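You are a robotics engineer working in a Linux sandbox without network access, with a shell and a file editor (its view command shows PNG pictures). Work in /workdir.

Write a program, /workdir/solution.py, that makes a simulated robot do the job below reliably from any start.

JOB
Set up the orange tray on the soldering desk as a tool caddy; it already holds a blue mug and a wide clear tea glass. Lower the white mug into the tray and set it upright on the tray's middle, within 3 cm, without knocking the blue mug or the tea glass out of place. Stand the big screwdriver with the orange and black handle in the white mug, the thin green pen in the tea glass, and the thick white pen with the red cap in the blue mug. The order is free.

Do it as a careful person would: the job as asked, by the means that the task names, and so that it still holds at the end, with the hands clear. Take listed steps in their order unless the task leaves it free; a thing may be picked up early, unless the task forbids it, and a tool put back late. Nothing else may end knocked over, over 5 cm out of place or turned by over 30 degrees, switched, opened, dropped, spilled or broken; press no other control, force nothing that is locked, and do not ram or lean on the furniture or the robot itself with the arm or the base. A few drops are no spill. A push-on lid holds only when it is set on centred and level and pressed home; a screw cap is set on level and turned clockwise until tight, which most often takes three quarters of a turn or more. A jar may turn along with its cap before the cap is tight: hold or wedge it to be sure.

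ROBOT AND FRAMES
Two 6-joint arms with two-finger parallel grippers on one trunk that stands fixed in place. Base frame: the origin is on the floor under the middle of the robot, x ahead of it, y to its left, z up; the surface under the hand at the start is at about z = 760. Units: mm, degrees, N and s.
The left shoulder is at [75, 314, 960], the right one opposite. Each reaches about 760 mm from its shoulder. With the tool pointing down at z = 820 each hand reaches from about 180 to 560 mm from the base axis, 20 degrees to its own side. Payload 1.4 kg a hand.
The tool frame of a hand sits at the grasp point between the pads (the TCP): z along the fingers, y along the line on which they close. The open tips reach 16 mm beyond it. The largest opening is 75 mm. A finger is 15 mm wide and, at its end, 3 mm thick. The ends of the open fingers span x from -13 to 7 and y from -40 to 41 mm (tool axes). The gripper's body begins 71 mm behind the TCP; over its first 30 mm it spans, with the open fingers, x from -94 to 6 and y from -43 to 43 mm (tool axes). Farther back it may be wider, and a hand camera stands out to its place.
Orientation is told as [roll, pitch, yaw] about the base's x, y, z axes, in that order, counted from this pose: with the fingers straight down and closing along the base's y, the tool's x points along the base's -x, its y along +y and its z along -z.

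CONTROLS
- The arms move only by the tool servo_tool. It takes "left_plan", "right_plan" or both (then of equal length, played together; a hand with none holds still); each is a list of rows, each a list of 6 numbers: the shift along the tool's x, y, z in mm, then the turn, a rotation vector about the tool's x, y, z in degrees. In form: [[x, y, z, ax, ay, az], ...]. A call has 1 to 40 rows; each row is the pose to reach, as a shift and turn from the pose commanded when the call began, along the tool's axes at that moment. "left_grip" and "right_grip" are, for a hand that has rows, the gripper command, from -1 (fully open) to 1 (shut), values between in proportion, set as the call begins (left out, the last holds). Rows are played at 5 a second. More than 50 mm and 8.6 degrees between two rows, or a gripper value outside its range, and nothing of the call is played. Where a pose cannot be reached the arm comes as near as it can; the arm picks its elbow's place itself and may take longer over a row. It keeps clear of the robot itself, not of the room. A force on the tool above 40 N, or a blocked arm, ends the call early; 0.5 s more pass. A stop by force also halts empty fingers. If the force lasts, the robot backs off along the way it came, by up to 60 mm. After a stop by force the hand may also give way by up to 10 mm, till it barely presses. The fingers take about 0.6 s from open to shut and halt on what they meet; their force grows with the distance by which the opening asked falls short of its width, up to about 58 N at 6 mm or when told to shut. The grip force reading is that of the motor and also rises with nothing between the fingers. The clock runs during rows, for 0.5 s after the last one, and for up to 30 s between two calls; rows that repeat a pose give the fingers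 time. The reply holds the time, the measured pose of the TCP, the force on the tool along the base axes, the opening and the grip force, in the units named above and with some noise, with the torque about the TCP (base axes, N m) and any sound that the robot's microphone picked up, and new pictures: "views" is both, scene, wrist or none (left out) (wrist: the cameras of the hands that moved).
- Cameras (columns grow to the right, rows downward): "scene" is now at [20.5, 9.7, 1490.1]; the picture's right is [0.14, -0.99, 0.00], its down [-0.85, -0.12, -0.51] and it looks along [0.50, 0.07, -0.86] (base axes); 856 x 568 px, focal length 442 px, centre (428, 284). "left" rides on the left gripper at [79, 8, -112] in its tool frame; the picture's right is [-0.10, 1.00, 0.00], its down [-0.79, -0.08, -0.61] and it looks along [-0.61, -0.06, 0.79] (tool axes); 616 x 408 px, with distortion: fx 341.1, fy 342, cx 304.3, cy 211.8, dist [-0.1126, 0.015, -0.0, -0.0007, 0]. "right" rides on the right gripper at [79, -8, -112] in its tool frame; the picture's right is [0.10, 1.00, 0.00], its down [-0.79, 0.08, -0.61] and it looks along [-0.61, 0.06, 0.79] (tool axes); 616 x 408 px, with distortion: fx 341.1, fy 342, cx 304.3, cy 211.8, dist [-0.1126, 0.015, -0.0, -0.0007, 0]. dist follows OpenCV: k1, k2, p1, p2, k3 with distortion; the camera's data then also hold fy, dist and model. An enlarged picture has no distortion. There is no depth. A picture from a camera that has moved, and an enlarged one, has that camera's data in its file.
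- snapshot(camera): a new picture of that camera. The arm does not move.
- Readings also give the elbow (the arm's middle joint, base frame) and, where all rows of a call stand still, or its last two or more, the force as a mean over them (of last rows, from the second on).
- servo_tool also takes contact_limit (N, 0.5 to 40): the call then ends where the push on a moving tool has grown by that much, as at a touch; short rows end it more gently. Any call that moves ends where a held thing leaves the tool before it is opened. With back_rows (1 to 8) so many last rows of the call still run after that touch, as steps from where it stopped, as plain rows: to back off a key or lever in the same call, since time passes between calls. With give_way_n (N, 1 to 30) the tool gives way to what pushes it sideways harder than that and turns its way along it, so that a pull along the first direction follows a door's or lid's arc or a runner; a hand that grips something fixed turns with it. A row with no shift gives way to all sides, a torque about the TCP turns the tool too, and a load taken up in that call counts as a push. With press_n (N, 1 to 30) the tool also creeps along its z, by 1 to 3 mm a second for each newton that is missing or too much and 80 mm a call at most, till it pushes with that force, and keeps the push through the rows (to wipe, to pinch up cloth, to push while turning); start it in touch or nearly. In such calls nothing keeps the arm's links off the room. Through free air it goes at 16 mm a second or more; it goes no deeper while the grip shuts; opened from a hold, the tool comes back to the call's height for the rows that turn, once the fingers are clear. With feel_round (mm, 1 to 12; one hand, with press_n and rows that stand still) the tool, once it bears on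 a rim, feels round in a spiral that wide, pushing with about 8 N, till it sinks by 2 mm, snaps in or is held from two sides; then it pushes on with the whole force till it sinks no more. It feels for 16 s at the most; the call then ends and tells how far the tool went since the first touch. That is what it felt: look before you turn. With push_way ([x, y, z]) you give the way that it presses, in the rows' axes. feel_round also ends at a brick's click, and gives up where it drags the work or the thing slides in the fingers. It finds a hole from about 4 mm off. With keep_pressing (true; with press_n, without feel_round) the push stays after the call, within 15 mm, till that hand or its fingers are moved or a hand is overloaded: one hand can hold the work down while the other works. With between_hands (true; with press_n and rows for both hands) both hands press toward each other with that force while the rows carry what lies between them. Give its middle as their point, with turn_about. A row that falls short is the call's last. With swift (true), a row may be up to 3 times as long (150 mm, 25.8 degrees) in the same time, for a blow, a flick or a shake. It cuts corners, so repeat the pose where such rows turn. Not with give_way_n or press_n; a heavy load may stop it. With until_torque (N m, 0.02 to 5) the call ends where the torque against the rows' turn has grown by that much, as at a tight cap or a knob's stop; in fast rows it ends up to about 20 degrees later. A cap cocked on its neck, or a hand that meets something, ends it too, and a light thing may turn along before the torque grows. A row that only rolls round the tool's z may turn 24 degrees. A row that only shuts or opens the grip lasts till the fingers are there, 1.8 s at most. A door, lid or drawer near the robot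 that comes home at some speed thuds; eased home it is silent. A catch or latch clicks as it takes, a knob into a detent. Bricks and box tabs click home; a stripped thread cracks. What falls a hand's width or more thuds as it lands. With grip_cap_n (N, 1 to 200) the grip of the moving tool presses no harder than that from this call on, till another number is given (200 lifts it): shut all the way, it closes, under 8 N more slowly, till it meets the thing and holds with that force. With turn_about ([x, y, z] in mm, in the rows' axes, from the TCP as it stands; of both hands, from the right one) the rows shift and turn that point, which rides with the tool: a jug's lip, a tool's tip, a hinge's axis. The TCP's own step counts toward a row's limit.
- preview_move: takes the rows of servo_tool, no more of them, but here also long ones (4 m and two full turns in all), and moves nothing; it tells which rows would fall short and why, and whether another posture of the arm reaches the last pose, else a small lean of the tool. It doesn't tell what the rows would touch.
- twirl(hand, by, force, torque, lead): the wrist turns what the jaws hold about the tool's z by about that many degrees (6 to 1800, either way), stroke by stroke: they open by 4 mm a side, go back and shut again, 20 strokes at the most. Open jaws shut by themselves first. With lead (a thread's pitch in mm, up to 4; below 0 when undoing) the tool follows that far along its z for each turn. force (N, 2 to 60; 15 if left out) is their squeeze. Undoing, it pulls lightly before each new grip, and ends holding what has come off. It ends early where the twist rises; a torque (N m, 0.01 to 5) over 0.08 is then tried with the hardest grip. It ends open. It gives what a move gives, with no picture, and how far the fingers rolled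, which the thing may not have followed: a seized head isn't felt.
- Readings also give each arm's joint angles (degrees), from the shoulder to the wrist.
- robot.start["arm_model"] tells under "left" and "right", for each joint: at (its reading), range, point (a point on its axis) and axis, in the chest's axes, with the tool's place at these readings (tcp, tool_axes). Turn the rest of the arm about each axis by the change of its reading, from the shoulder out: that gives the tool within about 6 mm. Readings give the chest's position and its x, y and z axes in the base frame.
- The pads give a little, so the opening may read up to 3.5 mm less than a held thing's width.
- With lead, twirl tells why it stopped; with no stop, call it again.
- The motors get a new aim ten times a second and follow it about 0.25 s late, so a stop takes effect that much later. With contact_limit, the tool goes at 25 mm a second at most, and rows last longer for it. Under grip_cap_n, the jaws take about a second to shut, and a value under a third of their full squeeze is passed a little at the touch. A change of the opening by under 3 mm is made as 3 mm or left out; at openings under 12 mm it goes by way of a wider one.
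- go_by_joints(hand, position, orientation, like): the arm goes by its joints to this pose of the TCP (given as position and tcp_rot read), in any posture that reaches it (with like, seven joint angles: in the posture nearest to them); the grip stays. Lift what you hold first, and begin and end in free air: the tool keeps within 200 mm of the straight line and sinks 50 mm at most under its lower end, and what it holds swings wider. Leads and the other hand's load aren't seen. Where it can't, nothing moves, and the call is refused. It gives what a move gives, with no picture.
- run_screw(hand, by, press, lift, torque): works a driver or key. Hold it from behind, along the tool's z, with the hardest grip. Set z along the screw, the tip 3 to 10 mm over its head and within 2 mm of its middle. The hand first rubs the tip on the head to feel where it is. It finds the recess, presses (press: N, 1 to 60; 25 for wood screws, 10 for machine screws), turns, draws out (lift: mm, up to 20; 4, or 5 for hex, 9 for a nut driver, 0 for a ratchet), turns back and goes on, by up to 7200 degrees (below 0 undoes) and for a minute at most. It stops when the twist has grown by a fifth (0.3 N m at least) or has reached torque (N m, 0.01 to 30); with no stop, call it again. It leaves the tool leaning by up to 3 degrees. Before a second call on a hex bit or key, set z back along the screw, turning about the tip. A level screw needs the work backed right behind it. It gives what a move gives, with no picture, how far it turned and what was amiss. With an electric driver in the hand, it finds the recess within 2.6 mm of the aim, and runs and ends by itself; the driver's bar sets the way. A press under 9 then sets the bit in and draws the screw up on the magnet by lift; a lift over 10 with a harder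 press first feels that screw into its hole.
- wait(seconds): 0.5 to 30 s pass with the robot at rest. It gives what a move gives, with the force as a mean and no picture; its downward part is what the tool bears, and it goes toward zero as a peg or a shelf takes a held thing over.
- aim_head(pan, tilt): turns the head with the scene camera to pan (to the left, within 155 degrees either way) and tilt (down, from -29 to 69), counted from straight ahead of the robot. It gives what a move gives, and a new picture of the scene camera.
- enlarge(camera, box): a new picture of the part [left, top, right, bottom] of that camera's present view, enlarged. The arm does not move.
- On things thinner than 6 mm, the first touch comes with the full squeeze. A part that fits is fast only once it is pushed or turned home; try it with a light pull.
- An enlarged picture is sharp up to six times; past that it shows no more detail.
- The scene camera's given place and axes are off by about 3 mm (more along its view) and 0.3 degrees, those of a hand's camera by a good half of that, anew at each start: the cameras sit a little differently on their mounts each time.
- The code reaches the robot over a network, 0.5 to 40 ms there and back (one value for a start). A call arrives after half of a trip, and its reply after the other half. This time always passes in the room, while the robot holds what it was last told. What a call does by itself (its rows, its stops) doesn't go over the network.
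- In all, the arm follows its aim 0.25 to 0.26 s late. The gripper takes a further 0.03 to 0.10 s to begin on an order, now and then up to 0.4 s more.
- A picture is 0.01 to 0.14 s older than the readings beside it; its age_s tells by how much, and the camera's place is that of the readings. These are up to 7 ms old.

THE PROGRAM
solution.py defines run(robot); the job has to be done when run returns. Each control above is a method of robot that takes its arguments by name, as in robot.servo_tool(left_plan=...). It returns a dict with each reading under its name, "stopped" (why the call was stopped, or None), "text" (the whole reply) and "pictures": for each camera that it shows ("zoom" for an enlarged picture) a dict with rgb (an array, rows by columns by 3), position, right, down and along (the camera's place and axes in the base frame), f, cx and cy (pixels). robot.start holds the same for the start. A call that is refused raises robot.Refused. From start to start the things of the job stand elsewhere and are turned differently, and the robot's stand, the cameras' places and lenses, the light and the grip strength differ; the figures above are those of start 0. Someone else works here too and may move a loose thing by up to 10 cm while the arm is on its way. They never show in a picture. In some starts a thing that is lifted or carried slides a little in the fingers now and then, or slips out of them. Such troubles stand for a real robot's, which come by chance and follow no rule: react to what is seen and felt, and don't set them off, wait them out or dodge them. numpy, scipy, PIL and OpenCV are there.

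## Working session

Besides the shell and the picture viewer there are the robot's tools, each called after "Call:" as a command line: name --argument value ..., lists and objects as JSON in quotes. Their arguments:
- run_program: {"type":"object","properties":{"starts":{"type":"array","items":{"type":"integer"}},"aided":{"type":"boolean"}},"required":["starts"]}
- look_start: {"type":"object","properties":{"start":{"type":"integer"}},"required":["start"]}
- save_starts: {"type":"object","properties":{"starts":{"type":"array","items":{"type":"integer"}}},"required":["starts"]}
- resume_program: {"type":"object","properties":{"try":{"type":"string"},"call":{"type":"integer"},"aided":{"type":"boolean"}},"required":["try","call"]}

Start 0 reads:
t: 0.0
left_position: [296.5, 566.9, 888.4]
left_tcp_rot: [1.0, -0.2, 0.2]
left_wrist_force: [0.3, -0.1, -0.1]
left_torque: [0.02, -0.01, 0.01]
left_width: 75.0
left_grasp_force: 0.2
left_joint angles: [-43.4, 27.1, 0.0, 91.9, 60.2, 90.6, -43.2]
left_elbow: [162.1, 396.1, 1195.0]
right_position: [397.6, -302.3, 884.7]
right_tcp_rot: [-0.3, -0.2, 0.0]
right_wrist_force: [-0.1, 0.0, 0.0]
right_torque: [-0.01, -0.02, 0.02]
right_width: 75.0
right_grasp_force: 0.1
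right_joint angles: [-0.2, 26.7, 0.0, 93.4, 59.7, 90.3, -0.2]
right_elbow: [199.0, -301.1, 1196.0]
chest position: [-0.0, -0.2, 960.1]
chest axes: [[1.0, 0.0, 0.0], [0.0, 1.0, 0.0], [0.0, 0.0, 1.0]]
head pan, tilt: [8.3, 59.5]
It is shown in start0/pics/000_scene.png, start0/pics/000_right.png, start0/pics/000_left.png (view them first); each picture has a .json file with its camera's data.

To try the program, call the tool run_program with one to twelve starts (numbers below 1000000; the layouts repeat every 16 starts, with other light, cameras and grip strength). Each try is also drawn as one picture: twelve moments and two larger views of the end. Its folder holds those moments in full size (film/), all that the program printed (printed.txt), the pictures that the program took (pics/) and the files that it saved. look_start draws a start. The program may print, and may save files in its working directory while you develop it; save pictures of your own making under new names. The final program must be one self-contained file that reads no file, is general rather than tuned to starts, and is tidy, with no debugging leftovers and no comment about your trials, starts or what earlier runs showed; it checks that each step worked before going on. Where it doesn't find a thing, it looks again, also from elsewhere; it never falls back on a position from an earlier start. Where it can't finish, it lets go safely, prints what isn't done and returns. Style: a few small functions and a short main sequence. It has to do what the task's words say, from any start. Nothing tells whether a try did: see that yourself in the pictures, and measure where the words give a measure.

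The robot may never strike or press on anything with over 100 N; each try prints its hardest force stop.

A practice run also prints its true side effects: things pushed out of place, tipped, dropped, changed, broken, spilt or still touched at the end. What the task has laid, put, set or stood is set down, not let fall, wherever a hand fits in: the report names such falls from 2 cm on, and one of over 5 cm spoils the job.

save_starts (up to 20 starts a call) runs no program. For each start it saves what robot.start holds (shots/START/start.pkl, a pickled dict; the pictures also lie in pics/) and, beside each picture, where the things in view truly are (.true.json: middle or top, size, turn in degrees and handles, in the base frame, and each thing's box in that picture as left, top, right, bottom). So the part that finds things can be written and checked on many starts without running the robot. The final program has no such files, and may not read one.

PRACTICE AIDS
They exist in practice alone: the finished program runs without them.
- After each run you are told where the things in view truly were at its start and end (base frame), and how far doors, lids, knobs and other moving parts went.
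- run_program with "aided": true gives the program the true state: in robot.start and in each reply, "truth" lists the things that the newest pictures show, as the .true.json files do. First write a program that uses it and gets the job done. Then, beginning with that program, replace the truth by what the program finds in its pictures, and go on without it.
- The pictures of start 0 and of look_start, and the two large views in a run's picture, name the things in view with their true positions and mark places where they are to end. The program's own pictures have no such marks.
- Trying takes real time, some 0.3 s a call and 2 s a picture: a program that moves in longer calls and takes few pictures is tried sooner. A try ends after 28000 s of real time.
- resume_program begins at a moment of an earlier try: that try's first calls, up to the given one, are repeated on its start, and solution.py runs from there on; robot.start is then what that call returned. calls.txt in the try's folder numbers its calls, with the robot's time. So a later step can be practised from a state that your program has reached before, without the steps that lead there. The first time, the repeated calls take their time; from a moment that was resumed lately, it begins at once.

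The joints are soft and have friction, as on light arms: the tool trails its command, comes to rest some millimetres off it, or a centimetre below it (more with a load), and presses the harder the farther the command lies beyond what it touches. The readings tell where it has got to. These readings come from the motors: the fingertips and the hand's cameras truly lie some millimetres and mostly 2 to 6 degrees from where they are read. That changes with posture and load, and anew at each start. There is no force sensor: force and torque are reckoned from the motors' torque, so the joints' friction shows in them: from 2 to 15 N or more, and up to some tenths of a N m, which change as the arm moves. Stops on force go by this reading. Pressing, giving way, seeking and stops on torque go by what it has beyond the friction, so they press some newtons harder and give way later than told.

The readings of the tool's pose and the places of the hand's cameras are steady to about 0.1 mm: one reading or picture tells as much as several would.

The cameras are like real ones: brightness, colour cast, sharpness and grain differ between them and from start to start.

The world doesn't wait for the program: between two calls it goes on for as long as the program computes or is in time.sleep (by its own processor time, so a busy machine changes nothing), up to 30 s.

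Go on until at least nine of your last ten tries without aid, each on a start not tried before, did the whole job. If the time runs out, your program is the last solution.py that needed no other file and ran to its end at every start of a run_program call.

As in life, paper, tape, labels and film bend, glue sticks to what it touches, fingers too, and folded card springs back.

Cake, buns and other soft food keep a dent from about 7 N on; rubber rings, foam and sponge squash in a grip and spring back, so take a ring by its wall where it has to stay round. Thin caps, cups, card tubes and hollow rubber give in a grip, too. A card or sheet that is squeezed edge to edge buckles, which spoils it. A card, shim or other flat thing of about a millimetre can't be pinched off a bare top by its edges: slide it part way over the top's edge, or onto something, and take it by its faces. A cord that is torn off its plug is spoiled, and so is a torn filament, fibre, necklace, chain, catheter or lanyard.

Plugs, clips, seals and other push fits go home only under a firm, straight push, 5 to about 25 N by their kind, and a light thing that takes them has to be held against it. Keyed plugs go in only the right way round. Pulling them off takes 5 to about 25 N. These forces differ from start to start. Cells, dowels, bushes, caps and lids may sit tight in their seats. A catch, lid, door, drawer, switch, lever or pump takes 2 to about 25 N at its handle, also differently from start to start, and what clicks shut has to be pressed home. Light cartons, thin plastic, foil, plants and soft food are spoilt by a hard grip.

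```bash
cd /workdir; ls -laR . | head -50; cat start0/pics/*.json; nproc; free -g; python3 -c "import cv2, scipy, numpy; print(cv2.__version__, scipy.__version__, numpy.__version__)"; pip list 2>/dev/null
```

```text
.:
total 16
drwxr-xr-x  4 agent agent 4096 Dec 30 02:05 .
drwxr-xr-x 22 root  root  4096 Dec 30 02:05 ..
drwxr-xr-x  2 agent agent 4096 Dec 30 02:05 pics
drwxr-xr-x  3 agent agent 4096 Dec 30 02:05 start0

./pics:
total 8
drwxr-xr-x 2 agent agent 4096 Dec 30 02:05 .
drwxr-xr-x 4 agent agent 4096 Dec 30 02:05 ..

./start0:
total 12
drwxr-xr-x 3 agent agent 4096 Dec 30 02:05 .
drwxr-xr-x 4 agent agent 4096 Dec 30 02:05 ..
drwxr-xr-x 2 agent agent 4096 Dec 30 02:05 pics

./start0/pics:
total 1404
drwxr-xr-x 2 agent agent   4096 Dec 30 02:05 .
drwxr-xr-x 3 agent agent   4096 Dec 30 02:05 ..
-rw-r--r-- 1 agent agent    273 Jan  1  1970 000_left.json
-rw-r--r-- 1 agent agent 361666 Jan  1  1970 000_left.png
-rw-r--r-- 1 agent agent    272 Jan  1  1970 000_right.json
-rw-r--r-- 1 agent agent 308103 Jan  1  1970 000_right.png
-rw-r--r-- 1 agent agent    192 Jan  1  1970 000_scene.json
-rw-r--r-- 1 agent agent 738102 Jan  1  1970 000_scene.png
{"position": [216.9, 572.5, 1000.1], "right": [0.0952, 0.9954, 0.0177], "down": [0.7838, -0.0859, 0.6149], "along": [0.6136, -0.0446, -0.7884], "f": 341.1, "cx": 304.3, "cy": 211.8, "fy": 342.0, "dist": [-0.1126, 0.015, -0.0, -0.0007, 0], "model": "radial", "age_s": 0.031}{"position": [317.9, -309.2, 996.1], "right": [-0.0964, 0.9953, -0.006], "down": [0.7841, 0.0797, 0.6155], "along": [0.6131, 0.0546, -0.7881], "f": 341.1, "cx": 304.3, "cy": 211.8, "fy": 342.0, "dist": [-0.1126, 0.015, -0.0, -0.0007, 0], "model": "radial", "age_s": 0.042}{"position": [20.5, 9.7, 1490.1], "right": [0.1446, -0.9895, 0.0], "down": [-0.8529, -0.1247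, -0.507], "along": [0.5017, 0.0733, -0.8619], "f": 442.5, "cx": 428.0, "cy": 284.0, "age_s": 0.027}2
               total        used        free      shared  buff/cache   available
Mem:               3           0           3           0           0           3
Swap:              0           0           0
4.12.0 1.16.1 2.3.5
```

View /workdir/start0/pics/000_scene.png

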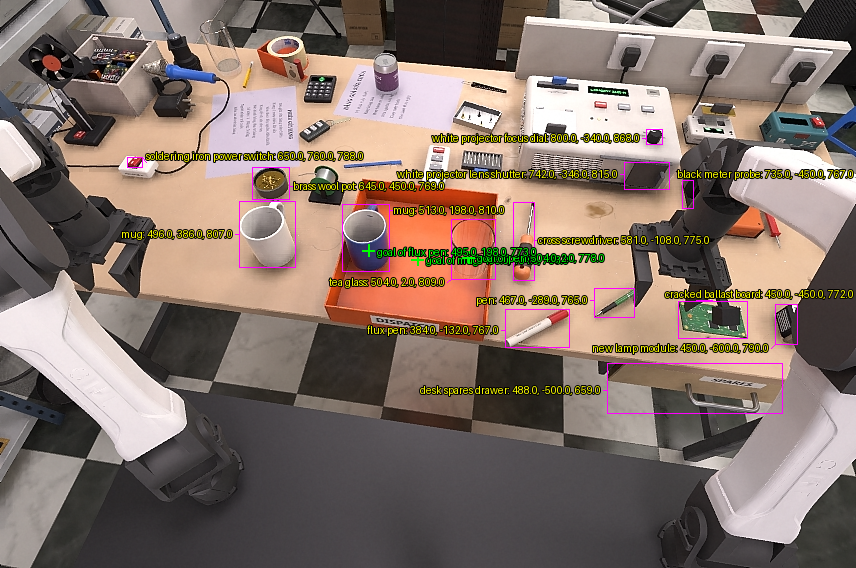

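View /workdir/start0/pics/000_right.png

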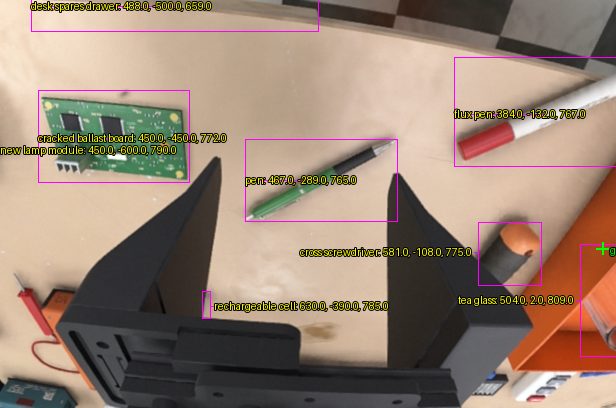

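View /workdir/start0/pics/000_left.png

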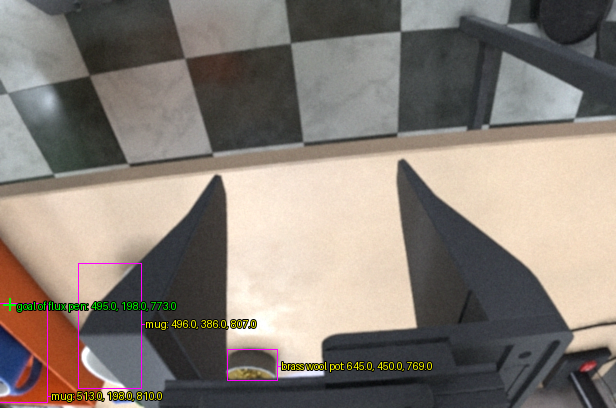

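Call:
save_starts --starts '[0,1,2,3,4,5,6,7,8,9,10,11,12,13,14,15]'

```text
shots/0: start.pkl, pics/000_scene.true.json, pics/000_right.true.json, pics/000_left.true.json
shots/1: start.pkl, pics/000_scene.true.json, pics/000_right.true.json, pics/000_left.true.json
shots/2: start.pkl, pics/000_scene.true.json, pics/000_right.true.json, pics/000_left.true.json
shots/3: start.pkl, pics/000_scene.true.json, pics/000_right.true.json, pics/000_left.true.json
shots/4: start.pkl, pics/000_scene.true.json, pics/000_right.true.json, pics/000_left.true.json
shots/5: start.pkl, pics/000_scene.true.json, pics/000_right.true.json, pics/000_left.true.json
shots/6: start.pkl, pics/000_scene.true.json, pics/000_right.true.json, pics/000_left.true.json
shots/7: start.pkl, pics/000_scene.true.json, pics/000_right.true.json, pics/000_left.true.json
shots/8: start.pkl, pics/000_scene.true.json, pics/000_right.true.json, pics/000_left.true.json
shots/9: start.pkl, pics/000_scene.true.json, pics/000_right.true.json, pics/000_left.true.json
shots/10: start.pkl, pics/000_scene.true.json, pics/000_right.true.json, pics/000_left.true.json
shots/11: start.pkl, pics/000_scene.true.json, pics/000_right.true.json, pics/000_left.true.json
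shots/12: start.pkl, pics/000_scene.true.json, pics/000_right.true.json, pics/000_left.true.json
shots/13: start.pkl, pics/000_scene.true.json, pics/000_right.true.json, pics/000_left.true.json
shots/14: start.pkl, pics/000_scene.true.json, pics/000_right.true.json, pics/000_left.true.json
shots/15: start.pkl, pics/000_scene.true.json, pics/000_right.true.json, pics/000_left.true.json
```

```bash
cd /workdir; ls -R shots/0; cat shots/0/pics/000_scene.true.json; python3 -c "
import pickle
s=pickle.load(open('shots/0/start.pkl','rb'))
for k,v in s.items():
    if k=='pictures':
        for c,p in v.items(): print(c,{a:(b if a!='rgb' else b.shape) for a,b in p.items()})
    else: print(k,repr(v))
"
```

```text
shots/0:
pics
start.pkl

shots/0/pics:
000_left.json
000_left.png
000_left.true.json
000_right.json
000_right.png
000_right.true.json
000_scene.json
000_scene.png
000_scene.true.json
{"time_s": 0.0, "things": [{"name": "mug", "centre": [496.0, 386.0, 807.0], "size": [116.0, 78.0, 95.0], "yaw": 0.0, "tilt": 0, "foot_top_z": [760.0, 855.0], "handles": [[550.0, 386.0, 815.0]], "box": [239, 201, 295, 267]}, {"name": "dispatch tray", "top": [495.0, 101.0, 763.0], "size": [270.0, 290.0], "yaw": -90.0}, {"name": "pen", "centre": [467.0, -289.0, 765.0], "size": [142.0, 12.0, 10.0], "yaw": 130.0, "tilt": 0, "foot_top_z": [760.0, 770.0], "box": [594, 288, 634, 317]}, {"name": "tea glass", "centre": [504.0, 2.0, 809.0], "size": [80.0, 78.0, 92.0], "yaw": -90.0, "tilt": 0, "foot_top_z": [763.0, 855.0], "box": [451, 219, 495, 279]}, {"name": "cross screwdriver", "centre": [581.0, -108.0, 775.0], "size": [204.0, 34.0, 31.0], "yaw": -5.0, "tilt": 0, "foot_top_z": [760.0, 791.0], "handles": [[525.0, -103.0, 775.0]], "box": [513, 202, 534, 280]}, {"name": "flux pen", "centre": [384.0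, -132.0, 767.0], "size": [128.0, 18.0, 16.0], "yaw": -54.0, "tilt": 15, "foot_top_z": [757.0, 778.0], "box": [505, 309, 569, 347]}, {"name": "mug", "centre": [513.0, 198.0, 810.0], "size": [116.0, 78.0, 95.0], "yaw": 0.0, "tilt": 0, "foot_top_z": [763.0, 858.0], "handles": [[566.0, 198.0, 818.0]], "box": [342, 204, 389, 271]}, {"name": "cracked ballast board", "centre": [450.0, -450.0, 772.0], "size": [110.0, 60.0, 23.0], "yaw": -90.0, "tilt": 0, "foot_top_z": [760.0, 783.0], "box": [678, 301, 747, 338]}, {"name": "rechargeable cell", "centre": [630.0, -390.0, 785.0], "size": [14.0, 14.0, 50.0], "yaw": -90.0, "tilt": 0, "foot_top_z": [760.0, 810.0]}, {"name": "desk spares drawer", "centre": [488.0, -500.0, 659.0], "handles": [[321.0, -500.0, 667.0]], "moves": "slides", "axis": [-1.0, 0.0, 0.0], "now": 0.0, "shut_open": [0.0, 312.0], "box": [607, 363, 782, 413]}, {"name": "new lamp module", "centre": [450.0, -600.0, 790.0], "size": [70.0, 60.0, 60.0], "yaw": -90.0, "tilt": 0, "foot_top_z": [760.0, 820.0], "box": [775, 304, 797, 344]}, {"name": "white projector lens shutter", "centre": [742.0, -346.0, 815.0], "handles": [[732.0, -366.0, 815.0]], "moves": "slides", "axis": [0.0, 1.0, 0.0], "now": 0.0, "shut_open": [0.0, 66.0], "box": [624, 162, 669, 189]}, {"name": "brass wool pot", "centre": [645.0, 450.0, 769.0], "size": [64.0, 64.0, 19.0], "yaw": -90.0, "tilt": 0, "foot_top_z": [760.0, 779.0], "box": [252, 167, 289, 199]}, {"name": "black meter probe", "centre": [735.0, -450.0, 767.0], "size": [120.0, 14.0, 14.0], "yaw": 0.0, "tilt": 0, "foot_top_z": [759.0, 774.0], "box": [682, 180, 693, 208]}, {"name": "white projector focus dial", "centre": [800.0, -340.0, 868.0], "handles": [[800.0, -340.0, 870.0]], "moves": "turns", "axis": [0.0, 0.0, -1.0], "pivot": [800.0, -340.0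, 858.0], "now": 0.0, "shut_open": [0.0, 120.0], "box": [646, 129, 662, 144]}, {"name": "soldering iron power switch", "centre": [650.0, 760.0, 788.0], "handles": [[640.0, 760.0, 792.0]], "moves": "turns", "axis": [0.0, -1.0, 0.0], "pivot": [650.0, 760.0, 788.0], "now": -7.0, "shut_open": [-7.0, 7.0], "box": [127, 157, 142, 167]}]}stopped None
text 't: 0.0\nleft_position: [296.5, 566.9, 888.4]\nleft_tcp_rot: [1.0, -0.2, 0.2]\nleft_wrist_force: [0.3, -0.1, -0.1]\nleft_torque: [0.02, -0.01, 0.01]\nleft_width: 75.0\nleft_grasp_force: 0.2\nleft_joint angles: [-43.4, 27.1, 0.0, 91.9, 60.2, 90.6, -43.2]\nleft_elbow: [162.1, 396.1, 1195.0]\nright_position: [397.6, -302.3, 884.7]\nright_tcp_rot: [-0.3, -0.2, 0.0]\nright_wrist_force: [-0.1, 0.0, 0.0]\nright_torque: [-0.01, -0.02, 0.02]\nright_width: 75.0\nright_grasp_force: 0.1\nright_joint angles: [-0.2, 26.7, 0.0, 93.4, 59.7, 90.3, -0.2]\nright_elbow: [199.0, -301.1, 1196.0]\nchest position: [-0.0, -0.2, 960.1]\nchest axes: [[1.0, 0.0, 0.0], [0.0, 1.0, 0.0], [0.0, 0.0, 1.0]]\nhead pan, tilt: [8.3, 59.5]'
t 0.0
left_position [296.5, 566.9, 888.4]
left_tcp_rot [1.0, -0.2, 0.2]
left_wrist_force [0.3, -0.1, -0.1]
left_torque [0.02, -0.01, 0.01]
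left_width 75.0
left_grasp_force 0.2
left_joint angles [-43.4, 27.1, 0.0, 91.9, 60.2, 90.6, -43.2]
left_elbow [162.1, 396.1, 1195.0]
right_position [397.6, -302.3, 884.7]
right_tcp_rot [-0.3, -0.2, 0.0]
right_wrist_force [-0.1, 0.0, 0.0]
right_torque [-0.01, -0.02, 0.02]
right_width 75.0
right_grasp_force 0.1
right_joint angles [-0.2, 26.7, 0.0, 93.4, 59.7, 90.3, -0.2]
right_elbow [199.0, -301.1, 1196.0]
chest position [-0.0, -0.2, 960.1]
chest axes [[1.0, 0.0, 0.0], [0.0, 1.0, 0.0], [0.0, 0.0, 1.0]]
head pan, tilt [8.3, 59.5]
scene {'position': array([  20.5,    9.7, 1490.1]), 'right': array([ 0.1446, -0.9895,  0.    ]), 'down': array([-0.8529, -0.1247, -0.507 ]), 'along': array([ 0.5017,  0.0733, -0.8619]), 'f': 442.5, 'cx': 428.0, 'cy': 284.0, 'age_s': 0.027, 'rgb': (568, 856, 3)}
right {'position': array([ 317.9, -309.2,  996.1]), 'right': array([-0.0964,  0.9953, -0.006 ]), 'down': array([0.7841, 0.0797, 0.6155]), 'along': array([ 0.6131,  0.0546, -0.7881]), 'f': 341.1, 'cx': 304.3, 'cy': 211.8, 'fy': 342.0, 'dist': array([-0.1126,  0.015 , -0.    , -0.0007,  0.    ]), 'model': 'radial', 'age_s': 0.042, 'rgb': (408, 616, 3)}
left {'position': array([ 216.9,  572.5, 1000.1]), 'right': array([0.0952, 0.9954, 0.0177]), 'down': array([ 0.7838, -0.0859,  0.6149]), 'along': array([ 0.6136, -0.0446, -0.7884]), 'f': 341.1, 'cx': 304.3, 'cy': 211.8, 'fy': 342.0, 'dist': array([-0.1126,  0.015 , -0.    , -0.0007,  0.    ]), 'model': 'radial', 'age_s': 0.031, 'rgb': (408, 616, 3)}
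arm_model {'left': {'at': [-43.38, 27.1, 0.0, 91.85, 60.19, 90.55, -43.23], 'range': [[-148.0, 173.0], [-88.0, 118.0], [0.0, 0.0], [2.0, 175.0], [-88.0, 88.0], [2.0, 178.0], [-118.0, 118.0]], 'point': [[60.0, 300.0, -40.9], [74.6, 313.7, 0.0], [74.6, 313.7, 0.0], [161.9, 396.3, 235.0], [338.9, 563.5, 168.9], [368.4, 591.4, 95.5], [339.8, 564.9, 59.7]], 'axis': [[0.0, 0.0, -1.0], [-0.6868, 0.7268, 0.0], [0.0, 0.0, 0.0], [-0.6868, 0.7268, 0.0], [-0.6868, 0.7268, 0.0], [0.7267, 0.6868, 0.0149], [-0.0042, -0.0173, 0.9998]], 'slides': [False, False, False, False, False, False, False], 'tcp': [296.4, 567.0, -71.5], 'tool_axes': [[-1.0, -0.0027, -0.0043], [-0.0028, 0.9998, 0.0173], [0.0042, 0.0173, -0.9998]]}, 'right': {'at': [-0.24, 26.69, 0.0, 93.39, 59.71, 90.31, -0.23], 'range': [[-148.0, 173.0], [-88.0, 118.0], [0.0, 0.0], [2.0, 175.0], [-88.0, 88.0], [2.0, 178.0], [-118.0, 118.0]], 'point': [[60.0, -300.0, -40.9], [80.0, -300.1, 0.0], [80.0, -300.1, 0.0], [198.6, -300.6, 235.9], [440.7, -301.6, 165.0], [480.4, -301.8, 91.1], [441.1, -301.8, 55.7]], 'axis': [[0.0, 0.0, 1.0], [0.0042, 1.0, 0.0], [0.0, 0.0, 0.0], [0.0042, 1.0, 0.0], [0.0042, 1.0, 0.0], [-1.0, 0.0042, -0.0037], [0.0036, -0.0054, -1.0]], 'slides': [False, False, False, False, False, False, False], 'tcp': [397.5, -302.5, -75.5], 'tool_axes': [[-1.0, 0.0001, -0.0036], [0.0001, 1.0, -0.0054], [0.0036, -0.0054, -1.0]]}}
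```

```bash
cd /workdir; python3 -c "
import json,pickle
for i in range(16):
    s=pickle.load(open(f'shots/{i}/start.pkl','rb'))
    print('==',i,s['left_position'],s['right_position'],s['head pan, tilt'],s['pictures']['scene']['position'],s['pictures']['scene']['f'],s['chest position'])
    for t in json.load(open(f'shots/{i}/pics/000_scene.true.json'))['things']:
        if t['name'] in('mug','dispatch tray','pen','tea glass','cross screwdriver','flux pen'):
            print('  ',t['name'],t.get('centre',t.get('top')),t['size'],t['yaw'],t.get('tilt'),t.get('handles'),t.get('foot_top_z'))
"
python3 -c "
import cv2,numpy as np
for k in range(4):
    ims=[cv2.imread(f'/workdir/shots/{i}/pics/000_scene.png') for i in range(4*k,4*k+4)]
    cv2.imwrite(f'/workdir/pics/m{k}.png',np.vstack([np.hstack(ims[:2]),np.hstack(ims[2:])]))
"
```

```text
== 0 [296.5, 566.9, 888.4] [397.6, -302.3, 884.7] [8.3, 59.5] [  20.5    9.7 1490.1] 442.5 [-0.0, -0.2, 960.1]
   mug [496.0, 386.0, 807.0] [116.0, 78.0, 95.0] 0.0 0 [[550.0, 386.0, 815.0]] [760.0, 855.0]
   dispatch tray [495.0, 101.0, 763.0] [270.0, 290.0] -90.0 None None None
   pen [467.0, -289.0, 765.0] [142.0, 12.0, 10.0] 130.0 0 None [760.0, 770.0]
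   tea glass [504.0, 2.0, 809.0] [80.0, 78.0, 92.0] -90.0 0 None [763.0, 855.0]
   cross screwdriver [581.0, -108.0, 775.0] [204.0, 34.0, 31.0] -5.0 0 [[525.0, -103.0, 775.0]] [760.0, 791.0]
   flux pen [384.0, -132.0, 767.0] [128.0, 18.0, 16.0] -54.0 15 None [757.0, 778.0]
   mug [513.0, 198.0, 810.0] [116.0, 78.0, 95.0] 0.0 0 [[566.0, 198.0, 818.0]] [763.0, 858.0]
== 1 [397.6, 301.8, 885.4] [398.2, -303.1, 884.3] [-3.8, 61.1] [  19.3   -4.4 1488.3] 340.4 [-0.1, -0.1, 959.8]
   mug [467.0, 335.0, 807.0] [116.0, 78.0, 95.0] 0.0 0 [[521.0, 335.0, 815.0]] [760.0, 855.0]
   dispatch tray [545.0, 1.0, 763.0] [270.0, 290.0] -90.0 None None None
   pen [456.0, -200.0, 765.0] [142.0, 12.0, 10.0] 147.0 0 None [760.0, 770.0]
   tea glass [554.0, -98.0, 809.0] [80.0, 78.0, 92.0] -90.0 0 None [763.0, 855.0]
   cross screwdriver [638.0, -306.0, 775.0] [204.0, 34.0, 31.0] -74.0 0 [[622.0, -252.0, 775.0]] [760.0, 791.0]
   flux pen [459.0, -358.0, 767.0] [128.0, 18.0, 16.0] -64.0 37 None [755.0, 779.0]
   mug [563.0, 98.0, 810.0] [116.0, 78.0, 95.0] 0.0 0 [[616.0, 98.0, 818.0]] [763.0, 858.0]
   dispatch tray [545.0, 1.0, 790.0] [280.0, 300.0, 60.0] -90.0 0 None [760.0, 820.0]
== 2 [308.3, 555.7, 886.6] [396.2, -302.1, 884.5] [16.4, 53.1] [  25.1   20.9 1498.1] 346.8 [-0.1, -0.2, 959.9]
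   mug [462.0, 391.0, 807.0] [116.0, 78.0, 95.0] 0.0 0 [[516.0, 391.0, 815.0]] [760.0, 855.0]
   dispatch tray [545.0, 101.0, 763.0] [270.0, 290.0] -90.0 None None None
   pen [471.0, -142.0, 765.0] [142.0, 12.0, 10.0] -127.0 0 None [760.0, 770.0]
   tea glass [554.0, 2.0, 809.0] [80.0, 78.0, 92.0] -90.0 0 None [763.0, 855.0]
   cross screwdriver [624.0, -290.0, 775.0] [204.0, 34.0, 31.0] -14.0 0 [[569.0, -276.0, 775.0]] [760.0, 791.0]
   flux pen [469.0, -288.0, 767.0] [128.0, 18.0, 16.0] -85.0 37 None [755.0, 779.0]
   mug [563.0, 198.0, 810.0] [116.0, 78.0, 95.0] 0.0 0 [[616.0, 198.0, 818.0]] [763.0, 858.0]
   dispatch tray [545.0, 101.0, 790.0] [280.0, 300.0, 60.0] -90.0 0 None [760.0, 820.0]
== 3 [316.0, 547.8, 887.0] [397.3, -300.5, 884.2] [18.9, 45.5] [  30.5   26.2 1508.3] 328.5 [0.1, 0.1, 960.0]
   mug [551.0, 350.0, 807.0] [116.0, 78.0, 95.0] 0.0 0 [[605.0, 350.0, 815.0]] [760.0, 855.0]
   dispatch tray [545.0, 51.0, 763.0] [270.0, 290.0] -90.0 None None None
   pen [414.0, -179.0, 765.0] [142.0, 12.0, 10.0] 87.0 0 None [760.0, 770.0]
   tea glass [554.0, -48.0, 809.0] [80.0, 78.0, 92.0] -90.0 0 None [763.0, 855.0]
   cross screwdriver [598.0, -226.0, 775.0] [204.0, 34.0, 31.0] 81.0 0 [[589.0, -282.0, 775.0]] [760.0, 791.0]
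   flux pen [474.0, -195.0, 767.0] [128.0, 18.0, 16.0] -112.0 37 None [755.0, 779.0]
   mug [563.0, 148.0, 810.0] [116.0, 78.0, 95.0] 0.0 0 [[616.0, 148.0, 818.0]] [763.0, 858.0]
   dispatch tray [545.0, 51.0, 790.0] [280.0, 300.0, 60.0] -90.0 0 None [760.0, 820.0]
== 4 [315.4, 548.2, 888.0] [398.5, -301.0, 884.9] [13.7, 64.0] [  14.2   14.7 1485.1] 351.1 [0.2, -0.2, 959.9]
   mug [521.0, 444.0, 807.0] [116.0, 78.0, 95.0] 0.0 0 [[575.0, 444.0, 815.0]] [760.0, 855.0]
   dispatch tray [495.0, 51.0, 763.0] [270.0, 290.0] -90.0 None None None
   pen [459.0, -187.0, 765.0] [142.0, 12.0, 10.0] -89.0 0 None [760.0, 770.0]
   tea glass [504.0, -48.0, 809.0] [80.0, 78.0, 92.0] -90.0 0 None [763.0, 855.0]
   cross screwdriver [591.0, -295.0, 775.0] [204.0, 34.0, 31.0] 71.0 0 [[572.0, -348.0, 775.0]] [760.0, 791.0]
   flux pen [454.0, -320.0, 767.0] [128.0, 18.0, 16.0] -13.0 37 None [755.0, 779.0]
   mug [513.0, 148.0, 810.0] [116.0, 78.0, 95.0] 0.0 0 [[566.0, 148.0, 818.0]] [763.0, 858.0]
   dispatch tray [495.0, 51.0, 790.0] [280.0, 300.0, 60.0] -90.0 0 None [760.0, 820.0]
== 5 [339.7, 523.3, 887.7] [397.9, -299.9, 884.3] [-1.7, 65.9] [  13.5   -1.8 1483. ] 390.5 [0.1, -0.1, 960.0]
   mug [518.0, 399.0, 807.0] [116.0, 78.0, 95.0] 0.0 0 [[572.0, 399.0, 815.0]] [760.0, 855.0]
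   dispatch tray [495.0, 1.0, 763.0] [270.0, 290.0] -90.0 None None None
   pen [456.0, -286.0, 765.0] [142.0, 12.0, 10.0] -84.0 0 None [760.0, 770.0]
   tea glass [504.0, -98.0, 809.0] [80.0, 78.0, 92.0] -90.0 0 None [763.0, 855.0]
   cross screwdriver [575.0, -326.0, 775.0] [204.0, 34.0, 31.0] 116.0 0 [[600.0, -377.0, 775.0]] [760.0, 791.0]
   flux pen [383.0, -338.0, 767.0] [128.0, 18.0, 16.0] 114.0 37 None [755.0, 779.0]
   mug [513.0, 98.0, 810.0] [116.0, 78.0, 95.0] 0.0 0 [[566.0, 98.0, 818.0]] [763.0, 858.0]
   dispatch tray [495.0, 1.0, 790.0] [280.0, 300.0, 60.0] -90.0 0 None [760.0, 820.0]
== 6 [324.8, 539.3, 887.5] [396.7, -299.6, 884.3] [-6.4, 57.0] [  23.5   -7.8 1493.2] 433.9 [0.1, 0.1, 959.9]
   mug [497.0, 318.0, 807.0] [116.0, 78.0, 95.0] 0.0 0 [[551.0, 318.0, 815.0]] [760.0, 855.0]
   dispatch tray [495.0, 101.0, 763.0] [270.0, 290.0] -90.0 None None None
   pen [472.0, -252.0, 765.0] [142.0, 12.0, 10.0] -96.0 0 None [760.0, 770.0]
   tea glass [504.0, 2.0, 809.0] [80.0, 78.0, 92.0] -90.0 0 None [763.0, 855.0]
   cross screwdriver [550.0, -326.0, 775.0] [204.0, 34.0, 31.0] 107.0 0 [[566.0, -380.0, 775.0]] [760.0, 791.0]
   flux pen [417.0, -271.0, 767.0] [128.0, 18.0, 16.0] 82.0 37 None [755.0, 779.0]
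   mug [513.0, 198.0, 810.0] [116.0, 78.0, 95.0] 0.0 0 [[566.0, 198.0, 818.0]] [763.0, 858.0]
== 7 [397.9, 300.7, 885.0] [397.3, -301.4, 884.7] [6.1, 66.2] [  12.9    6.3 1482.7] 321.5 [-0.0, -0.0, 959.9]
   mug [532.0, 292.0, 807.0] [116.0, 78.0, 95.0] 0.0 0 [[586.0, 292.0, 815.0]] [760.0, 855.0]
   dispatch tray [495.0, 51.0, 763.0] [270.0, 290.0] -90.0 None None None
   pen [504.0, -177.0, 765.0] [142.0, 12.0, 10.0] -88.0 0 None [760.0, 770.0]
   tea glass [504.0, -48.0, 809.0] [80.0, 78.0, 92.0] -90.0 0 None [763.0, 855.0]
   cross screwdriver [588.0, -230.0, 775.0] [204.0, 34.0, 31.0] 108.0 0 [[606.0, -284.0, 775.0]] [760.0, 791.0]
   flux pen [450.0, -259.0, 767.0] [128.0, 18.0, 16.0] -91.0 37 None [755.0, 779.0]
   mug [513.0, 148.0, 810.0] [116.0, 78.0, 95.0] 0.0 0 [[566.0, 148.0, 818.0]] [763.0, 858.0]
   dispatch tray [495.0, 51.0, 790.0] [280.0, 300.0, 60.0] -90.0 0 None [760.0, 820.0]
== 8 [397.3, 298.2, 884.7] [396.8, -299.7, 884.0] [20.5, 56.4] [  20.1   24.8 1493.8] 412.1 [0.1, 0.1, 960.1]
   mug [489.0, 471.0, 807.0] [116.0, 78.0, 95.0] 0.0 0 [[543.0, 471.0, 815.0]] [760.0, 855.0]
   dispatch tray [445.0, 101.0, 763.0] [270.0, 290.0] -90.0 None None None
   pen [417.0, -220.0, 765.0] [142.0, 12.0, 10.0] -99.0 0 None [760.0, 770.0]
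   tea glass [454.0, 2.0, 809.0] [80.0, 78.0, 92.0] -90.0 0 None [763.0, 855.0]
   cross screwdriver [538.0, -188.0, 775.0] [204.0, 34.0, 31.0] 60.0 0 [[510.0, -237.0, 775.0]] [760.0, 791.0]
   flux pen [350.0, -197.0, 767.0] [128.0, 18.0, 16.0] -109.0 37 None [755.0, 779.0]
   mug [463.0, 198.0, 810.0] [116.0, 78.0, 95.0] 0.0 0 [[516.0, 198.0, 818.0]] [763.0, 858.0]
   dispatch tray [445.0, 101.0, 790.0] [280.0, 300.0, 60.0] -90.0 0 None [760.0, 820.0]
== 9 [329.8, 533.4, 889.0] [397.3, -301.4, 884.4] [-11.4, 61.9] [  17.1  -12.8 1487.4] 376.7 [0.2, 0.1, 960.1]
   mug [506.0, 298.0, 807.0] [116.0, 78.0, 95.0] 0.0 0 [[560.0, 298.0, 815.0]] [760.0, 855.0]
   dispatch tray [495.0, 51.0, 763.0] [270.0, 290.0] -90.0 None None None
   pen [434.0, -195.0, 765.0] [142.0, 12.0, 10.0] -92.0 0 None [760.0, 770.0]
   tea glass [504.0, -48.0, 809.0] [80.0, 78.0, 92.0] -90.0 0 None [763.0, 855.0]
   cross screwdriver [543.0, -293.0, 775.0] [204.0, 34.0, 31.0] 95.0 0 [[548.0, -349.0, 775.0]] [760.0, 791.0]
   flux pen [390.0, -238.0, 767.0] [128.0, 18.0, 16.0] -89.0 37 None [755.0, 779.0]
   mug [513.0, 148.0, 810.0] [116.0, 78.0, 95.0] 0.0 0 [[566.0, 148.0, 818.0]] [763.0, 858.0]
   dispatch tray [495.0, 51.0, 790.0] [280.0, 300.0, 60.0] -90.0 0 None [760.0, 820.0]
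== 10 [397.8, 300.8, 885.2] [397.7, -302.7, 884.6] [3.8, 50.2] [  30.7    5.1 1501.9] 427.3 [-0.1, 0.0, 959.9]
   mug [476.0, 296.0, 807.0] [116.0, 78.0, 95.0] 0.0 0 [[530.0, 296.0, 815.0]] [760.0, 855.0]
   dispatch tray [545.0, 1.0, 763.0] [270.0, 290.0] -90.0 None None None
   pen [488.0, -386.0, 765.0] [142.0, 12.0, 10.0] -150.0 0 None [760.0, 770.0]
   tea glass [554.0, -98.0, 809.0] [80.0, 78.0, 92.0] -90.0 0 None [763.0, 855.0]
   cross screwdriver [633.0, -364.0, 775.0] [204.0, 34.0, 31.0] -107.0 0 [[650.0, -310.0, 775.0]] [760.0, 791.0]
   flux pen [495.0, -272.0, 767.0] [128.0, 18.0, 16.0] -118.0 37 None [755.0, 779.0]
   mug [563.0, 98.0, 810.0] [116.0, 78.0, 95.0] 0.0 0 [[616.0, 98.0, 818.0]] [763.0, 858.0]
   dispatch tray [545.0, 1.0, 790.0] [280.0, 300.0, 60.0] -90.0 0 None [760.0, 820.0]
== 11 [319.0, 544.6, 887.4] [397.9, -299.7, 884.2] [13.2, 60.4] [  18.5   15.1 1489.1] 394.4 [0.1, -0.1, 959.9]
   mug [499.0, 359.0, 807.0] [116.0, 78.0, 95.0] 0.0 0 [[553.0, 359.0, 815.0]] [760.0, 855.0]
   dispatch tray [595.0, 51.0, 763.0] [270.0, 290.0] -90.0 None None None
   pen [559.0, -181.0, 765.0] [142.0, 12.0, 10.0] -108.0 0 None [760.0, 770.0]
   tea glass [604.0, -48.0, 809.0] [80.0, 78.0, 92.0] -90.0 0 None [763.0, 855.0]
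   cross screwdriver [655.0, -230.0, 775.0] [204.0, 34.0, 31.0] -68.0 0 [[634.0, -178.0, 775.0]] [760.0, 791.0]
   flux pen [470.0, -290.0, 767.0] [128.0, 18.0, 16.0] 96.0 37 None [755.0, 779.0]
   mug [613.0, 148.0, 810.0] [116.0, 78.0, 95.0] 0.0 0 [[666.0, 148.0, 818.0]] [763.0, 858.0]
   dispatch tray [595.0, 51.0, 790.0] [280.0, 300.0, 60.0] -90.0 0 None [760.0, 820.0]
== 12 [289.7, 574.6, 885.3] [396.5, -300.4, 884.5] [14.9, 54.6] [  25.4   19.  1494. ] 423.0 [-0.0, -0.1, 960.0]
   mug [495.0, 458.0, 807.0] [116.0, 78.0, 95.0] 0.0 0 [[549.0, 458.0, 815.0]] [760.0, 855.0]
   dispatch tray [495.0, 101.0, 763.0] [270.0, 290.0] -90.0 None None None
   pen [570.0, -104.0, 765.0] [142.0, 12.0, 10.0] -9.0 0 None [760.0, 770.0]
   tea glass [504.0, 2.0, 809.0] [80.0, 78.0, 92.0] -90.0 0 None [763.0, 855.0]
   cross screwdriver [516.0, -306.0, 775.0] [204.0, 34.0, 31.0] 155.0 0 [[567.0, -330.0, 775.0]] [760.0, 791.0]
   flux pen [390.0, -130.0, 767.0] [128.0, 18.0, 16.0] 136.0 37 None [755.0, 779.0]
   mug [513.0, 198.0, 810.0] [116.0, 78.0, 95.0] 0.0 0 [[566.0, 198.0, 818.0]] [763.0, 858.0]
== 13 [397.9, 297.6, 885.6] [397.2, -302.9, 884.7] [4.6, 63.2] [  16.6    5.  1485.9] 380.1 [0.1, -0.1, 960.0]
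   mug [467.0, 282.0, 807.0] [116.0, 78.0, 95.0] 0.0 0 [[521.0, 282.0, 815.0]] [760.0, 855.0]
   dispatch tray [445.0, 51.0, 763.0] [270.0, 290.0] -90.0 None None None
   pen [441.0, -255.0, 765.0] [142.0, 12.0, 10.0] 88.0 0 None [760.0, 770.0]
   tea glass [454.0, -48.0, 809.0] [80.0, 78.0, 92.0] -90.0 0 None [763.0, 855.0]
   cross screwdriver [505.0, -220.0, 775.0] [204.0, 34.0, 31.0] 84.0 0 [[499.0, -276.0, 775.0]] [760.0, 791.0]
   flux pen [340.0, -313.0, 767.0] [128.0, 18.0, 16.0] 78.0 37 None [755.0, 779.0]
   mug [463.0, 148.0, 810.0] [116.0, 78.0, 95.0] 0.0 0 [[516.0, 148.0, 818.0]] [763.0, 858.0]
   dispatch tray [445.0, 51.0, 790.0] [280.0, 300.0, 60.0] -90.0 0 None [760.0, 820.0]
== 14 [397.4, 303.3, 885.3] [396.6, -299.6, 884.4] [-13.5, 66.5] [  11.2  -13.7 1482.4] 393.4 [-0.0, -0.1, 960.0]
   mug [396.0, 204.0, 807.0] [116.0, 78.0, 95.0] 0.0 0 [[450.0, 204.0, 815.0]] [760.0, 855.0]
   dispatch tray [495.0, 1.0, 763.0] [270.0, 290.0] -90.0 None None None
   pen [488.0, -254.0, 765.0] [142.0, 12.0, 10.0] 95.0 0 None [760.0, 770.0]
   tea glass [504.0, -98.0, 809.0] [80.0, 78.0, 92.0] -90.0 0 None [763.0, 855.0]
   cross screwdriver [598.0, -308.0, 775.0] [204.0, 34.0, 31.0] 52.0 0 [[563.0, -353.0, 775.0]] [760.0, 791.0]
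   flux pen [411.0, -382.0, 767.0] [128.0, 18.0, 16.0] -28.0 37 None [755.0, 779.0]
   mug [513.0, 98.0, 810.0] [116.0, 78.0, 95.0] 0.0 0 [[566.0, 98.0, 818.0]] [763.0, 858.0]
   dispatch tray [495.0, 1.0, 790.0] [280.0, 300.0, 60.0] -90.0 0 None [760.0, 820.0]
== 15 [397.5, 300.2, 885.7] [399.2, -303.1, 884.8] [12.6, 59.8] [  19.3   14.5 1489.8] 360.9 [0.1, -0.0, 960.0]
   mug [422.0, 219.0, 807.0] [116.0, 78.0, 95.0] 0.0 0 [[476.0, 219.0, 815.0]] [760.0, 855.0]
   dispatch tray [495.0, 1.0, 763.0] [270.0, 290.0] -90.0 None None None
   pen [485.0, -301.0, 765.0] [142.0, 12.0, 10.0] -104.0 0 None [760.0, 770.0]
   tea glass [504.0, -98.0, 809.0] [80.0, 78.0, 92.0] -90.0 0 None [763.0, 855.0]
   cross screwdriver [584.0, -359.0, 775.0] [204.0, 34.0, 31.0] -99.0 0 [[593.0, -303.0, 775.0]] [760.0, 791.0]
   flux pen [399.0, -232.0, 767.0] [128.0, 18.0, 16.0] -108.0 37 None [755.0, 779.0]
   mug [513.0, 98.0, 810.0] [116.0, 78.0, 95.0] 0.0 0 [[566.0, 98.0, 818.0]] [763.0, 858.0]
   dispatch tray [495.0, 1.0, 790.0] [280.0, 300.0, 60.0] -90.0 0 None [760.0, 820.0]
```

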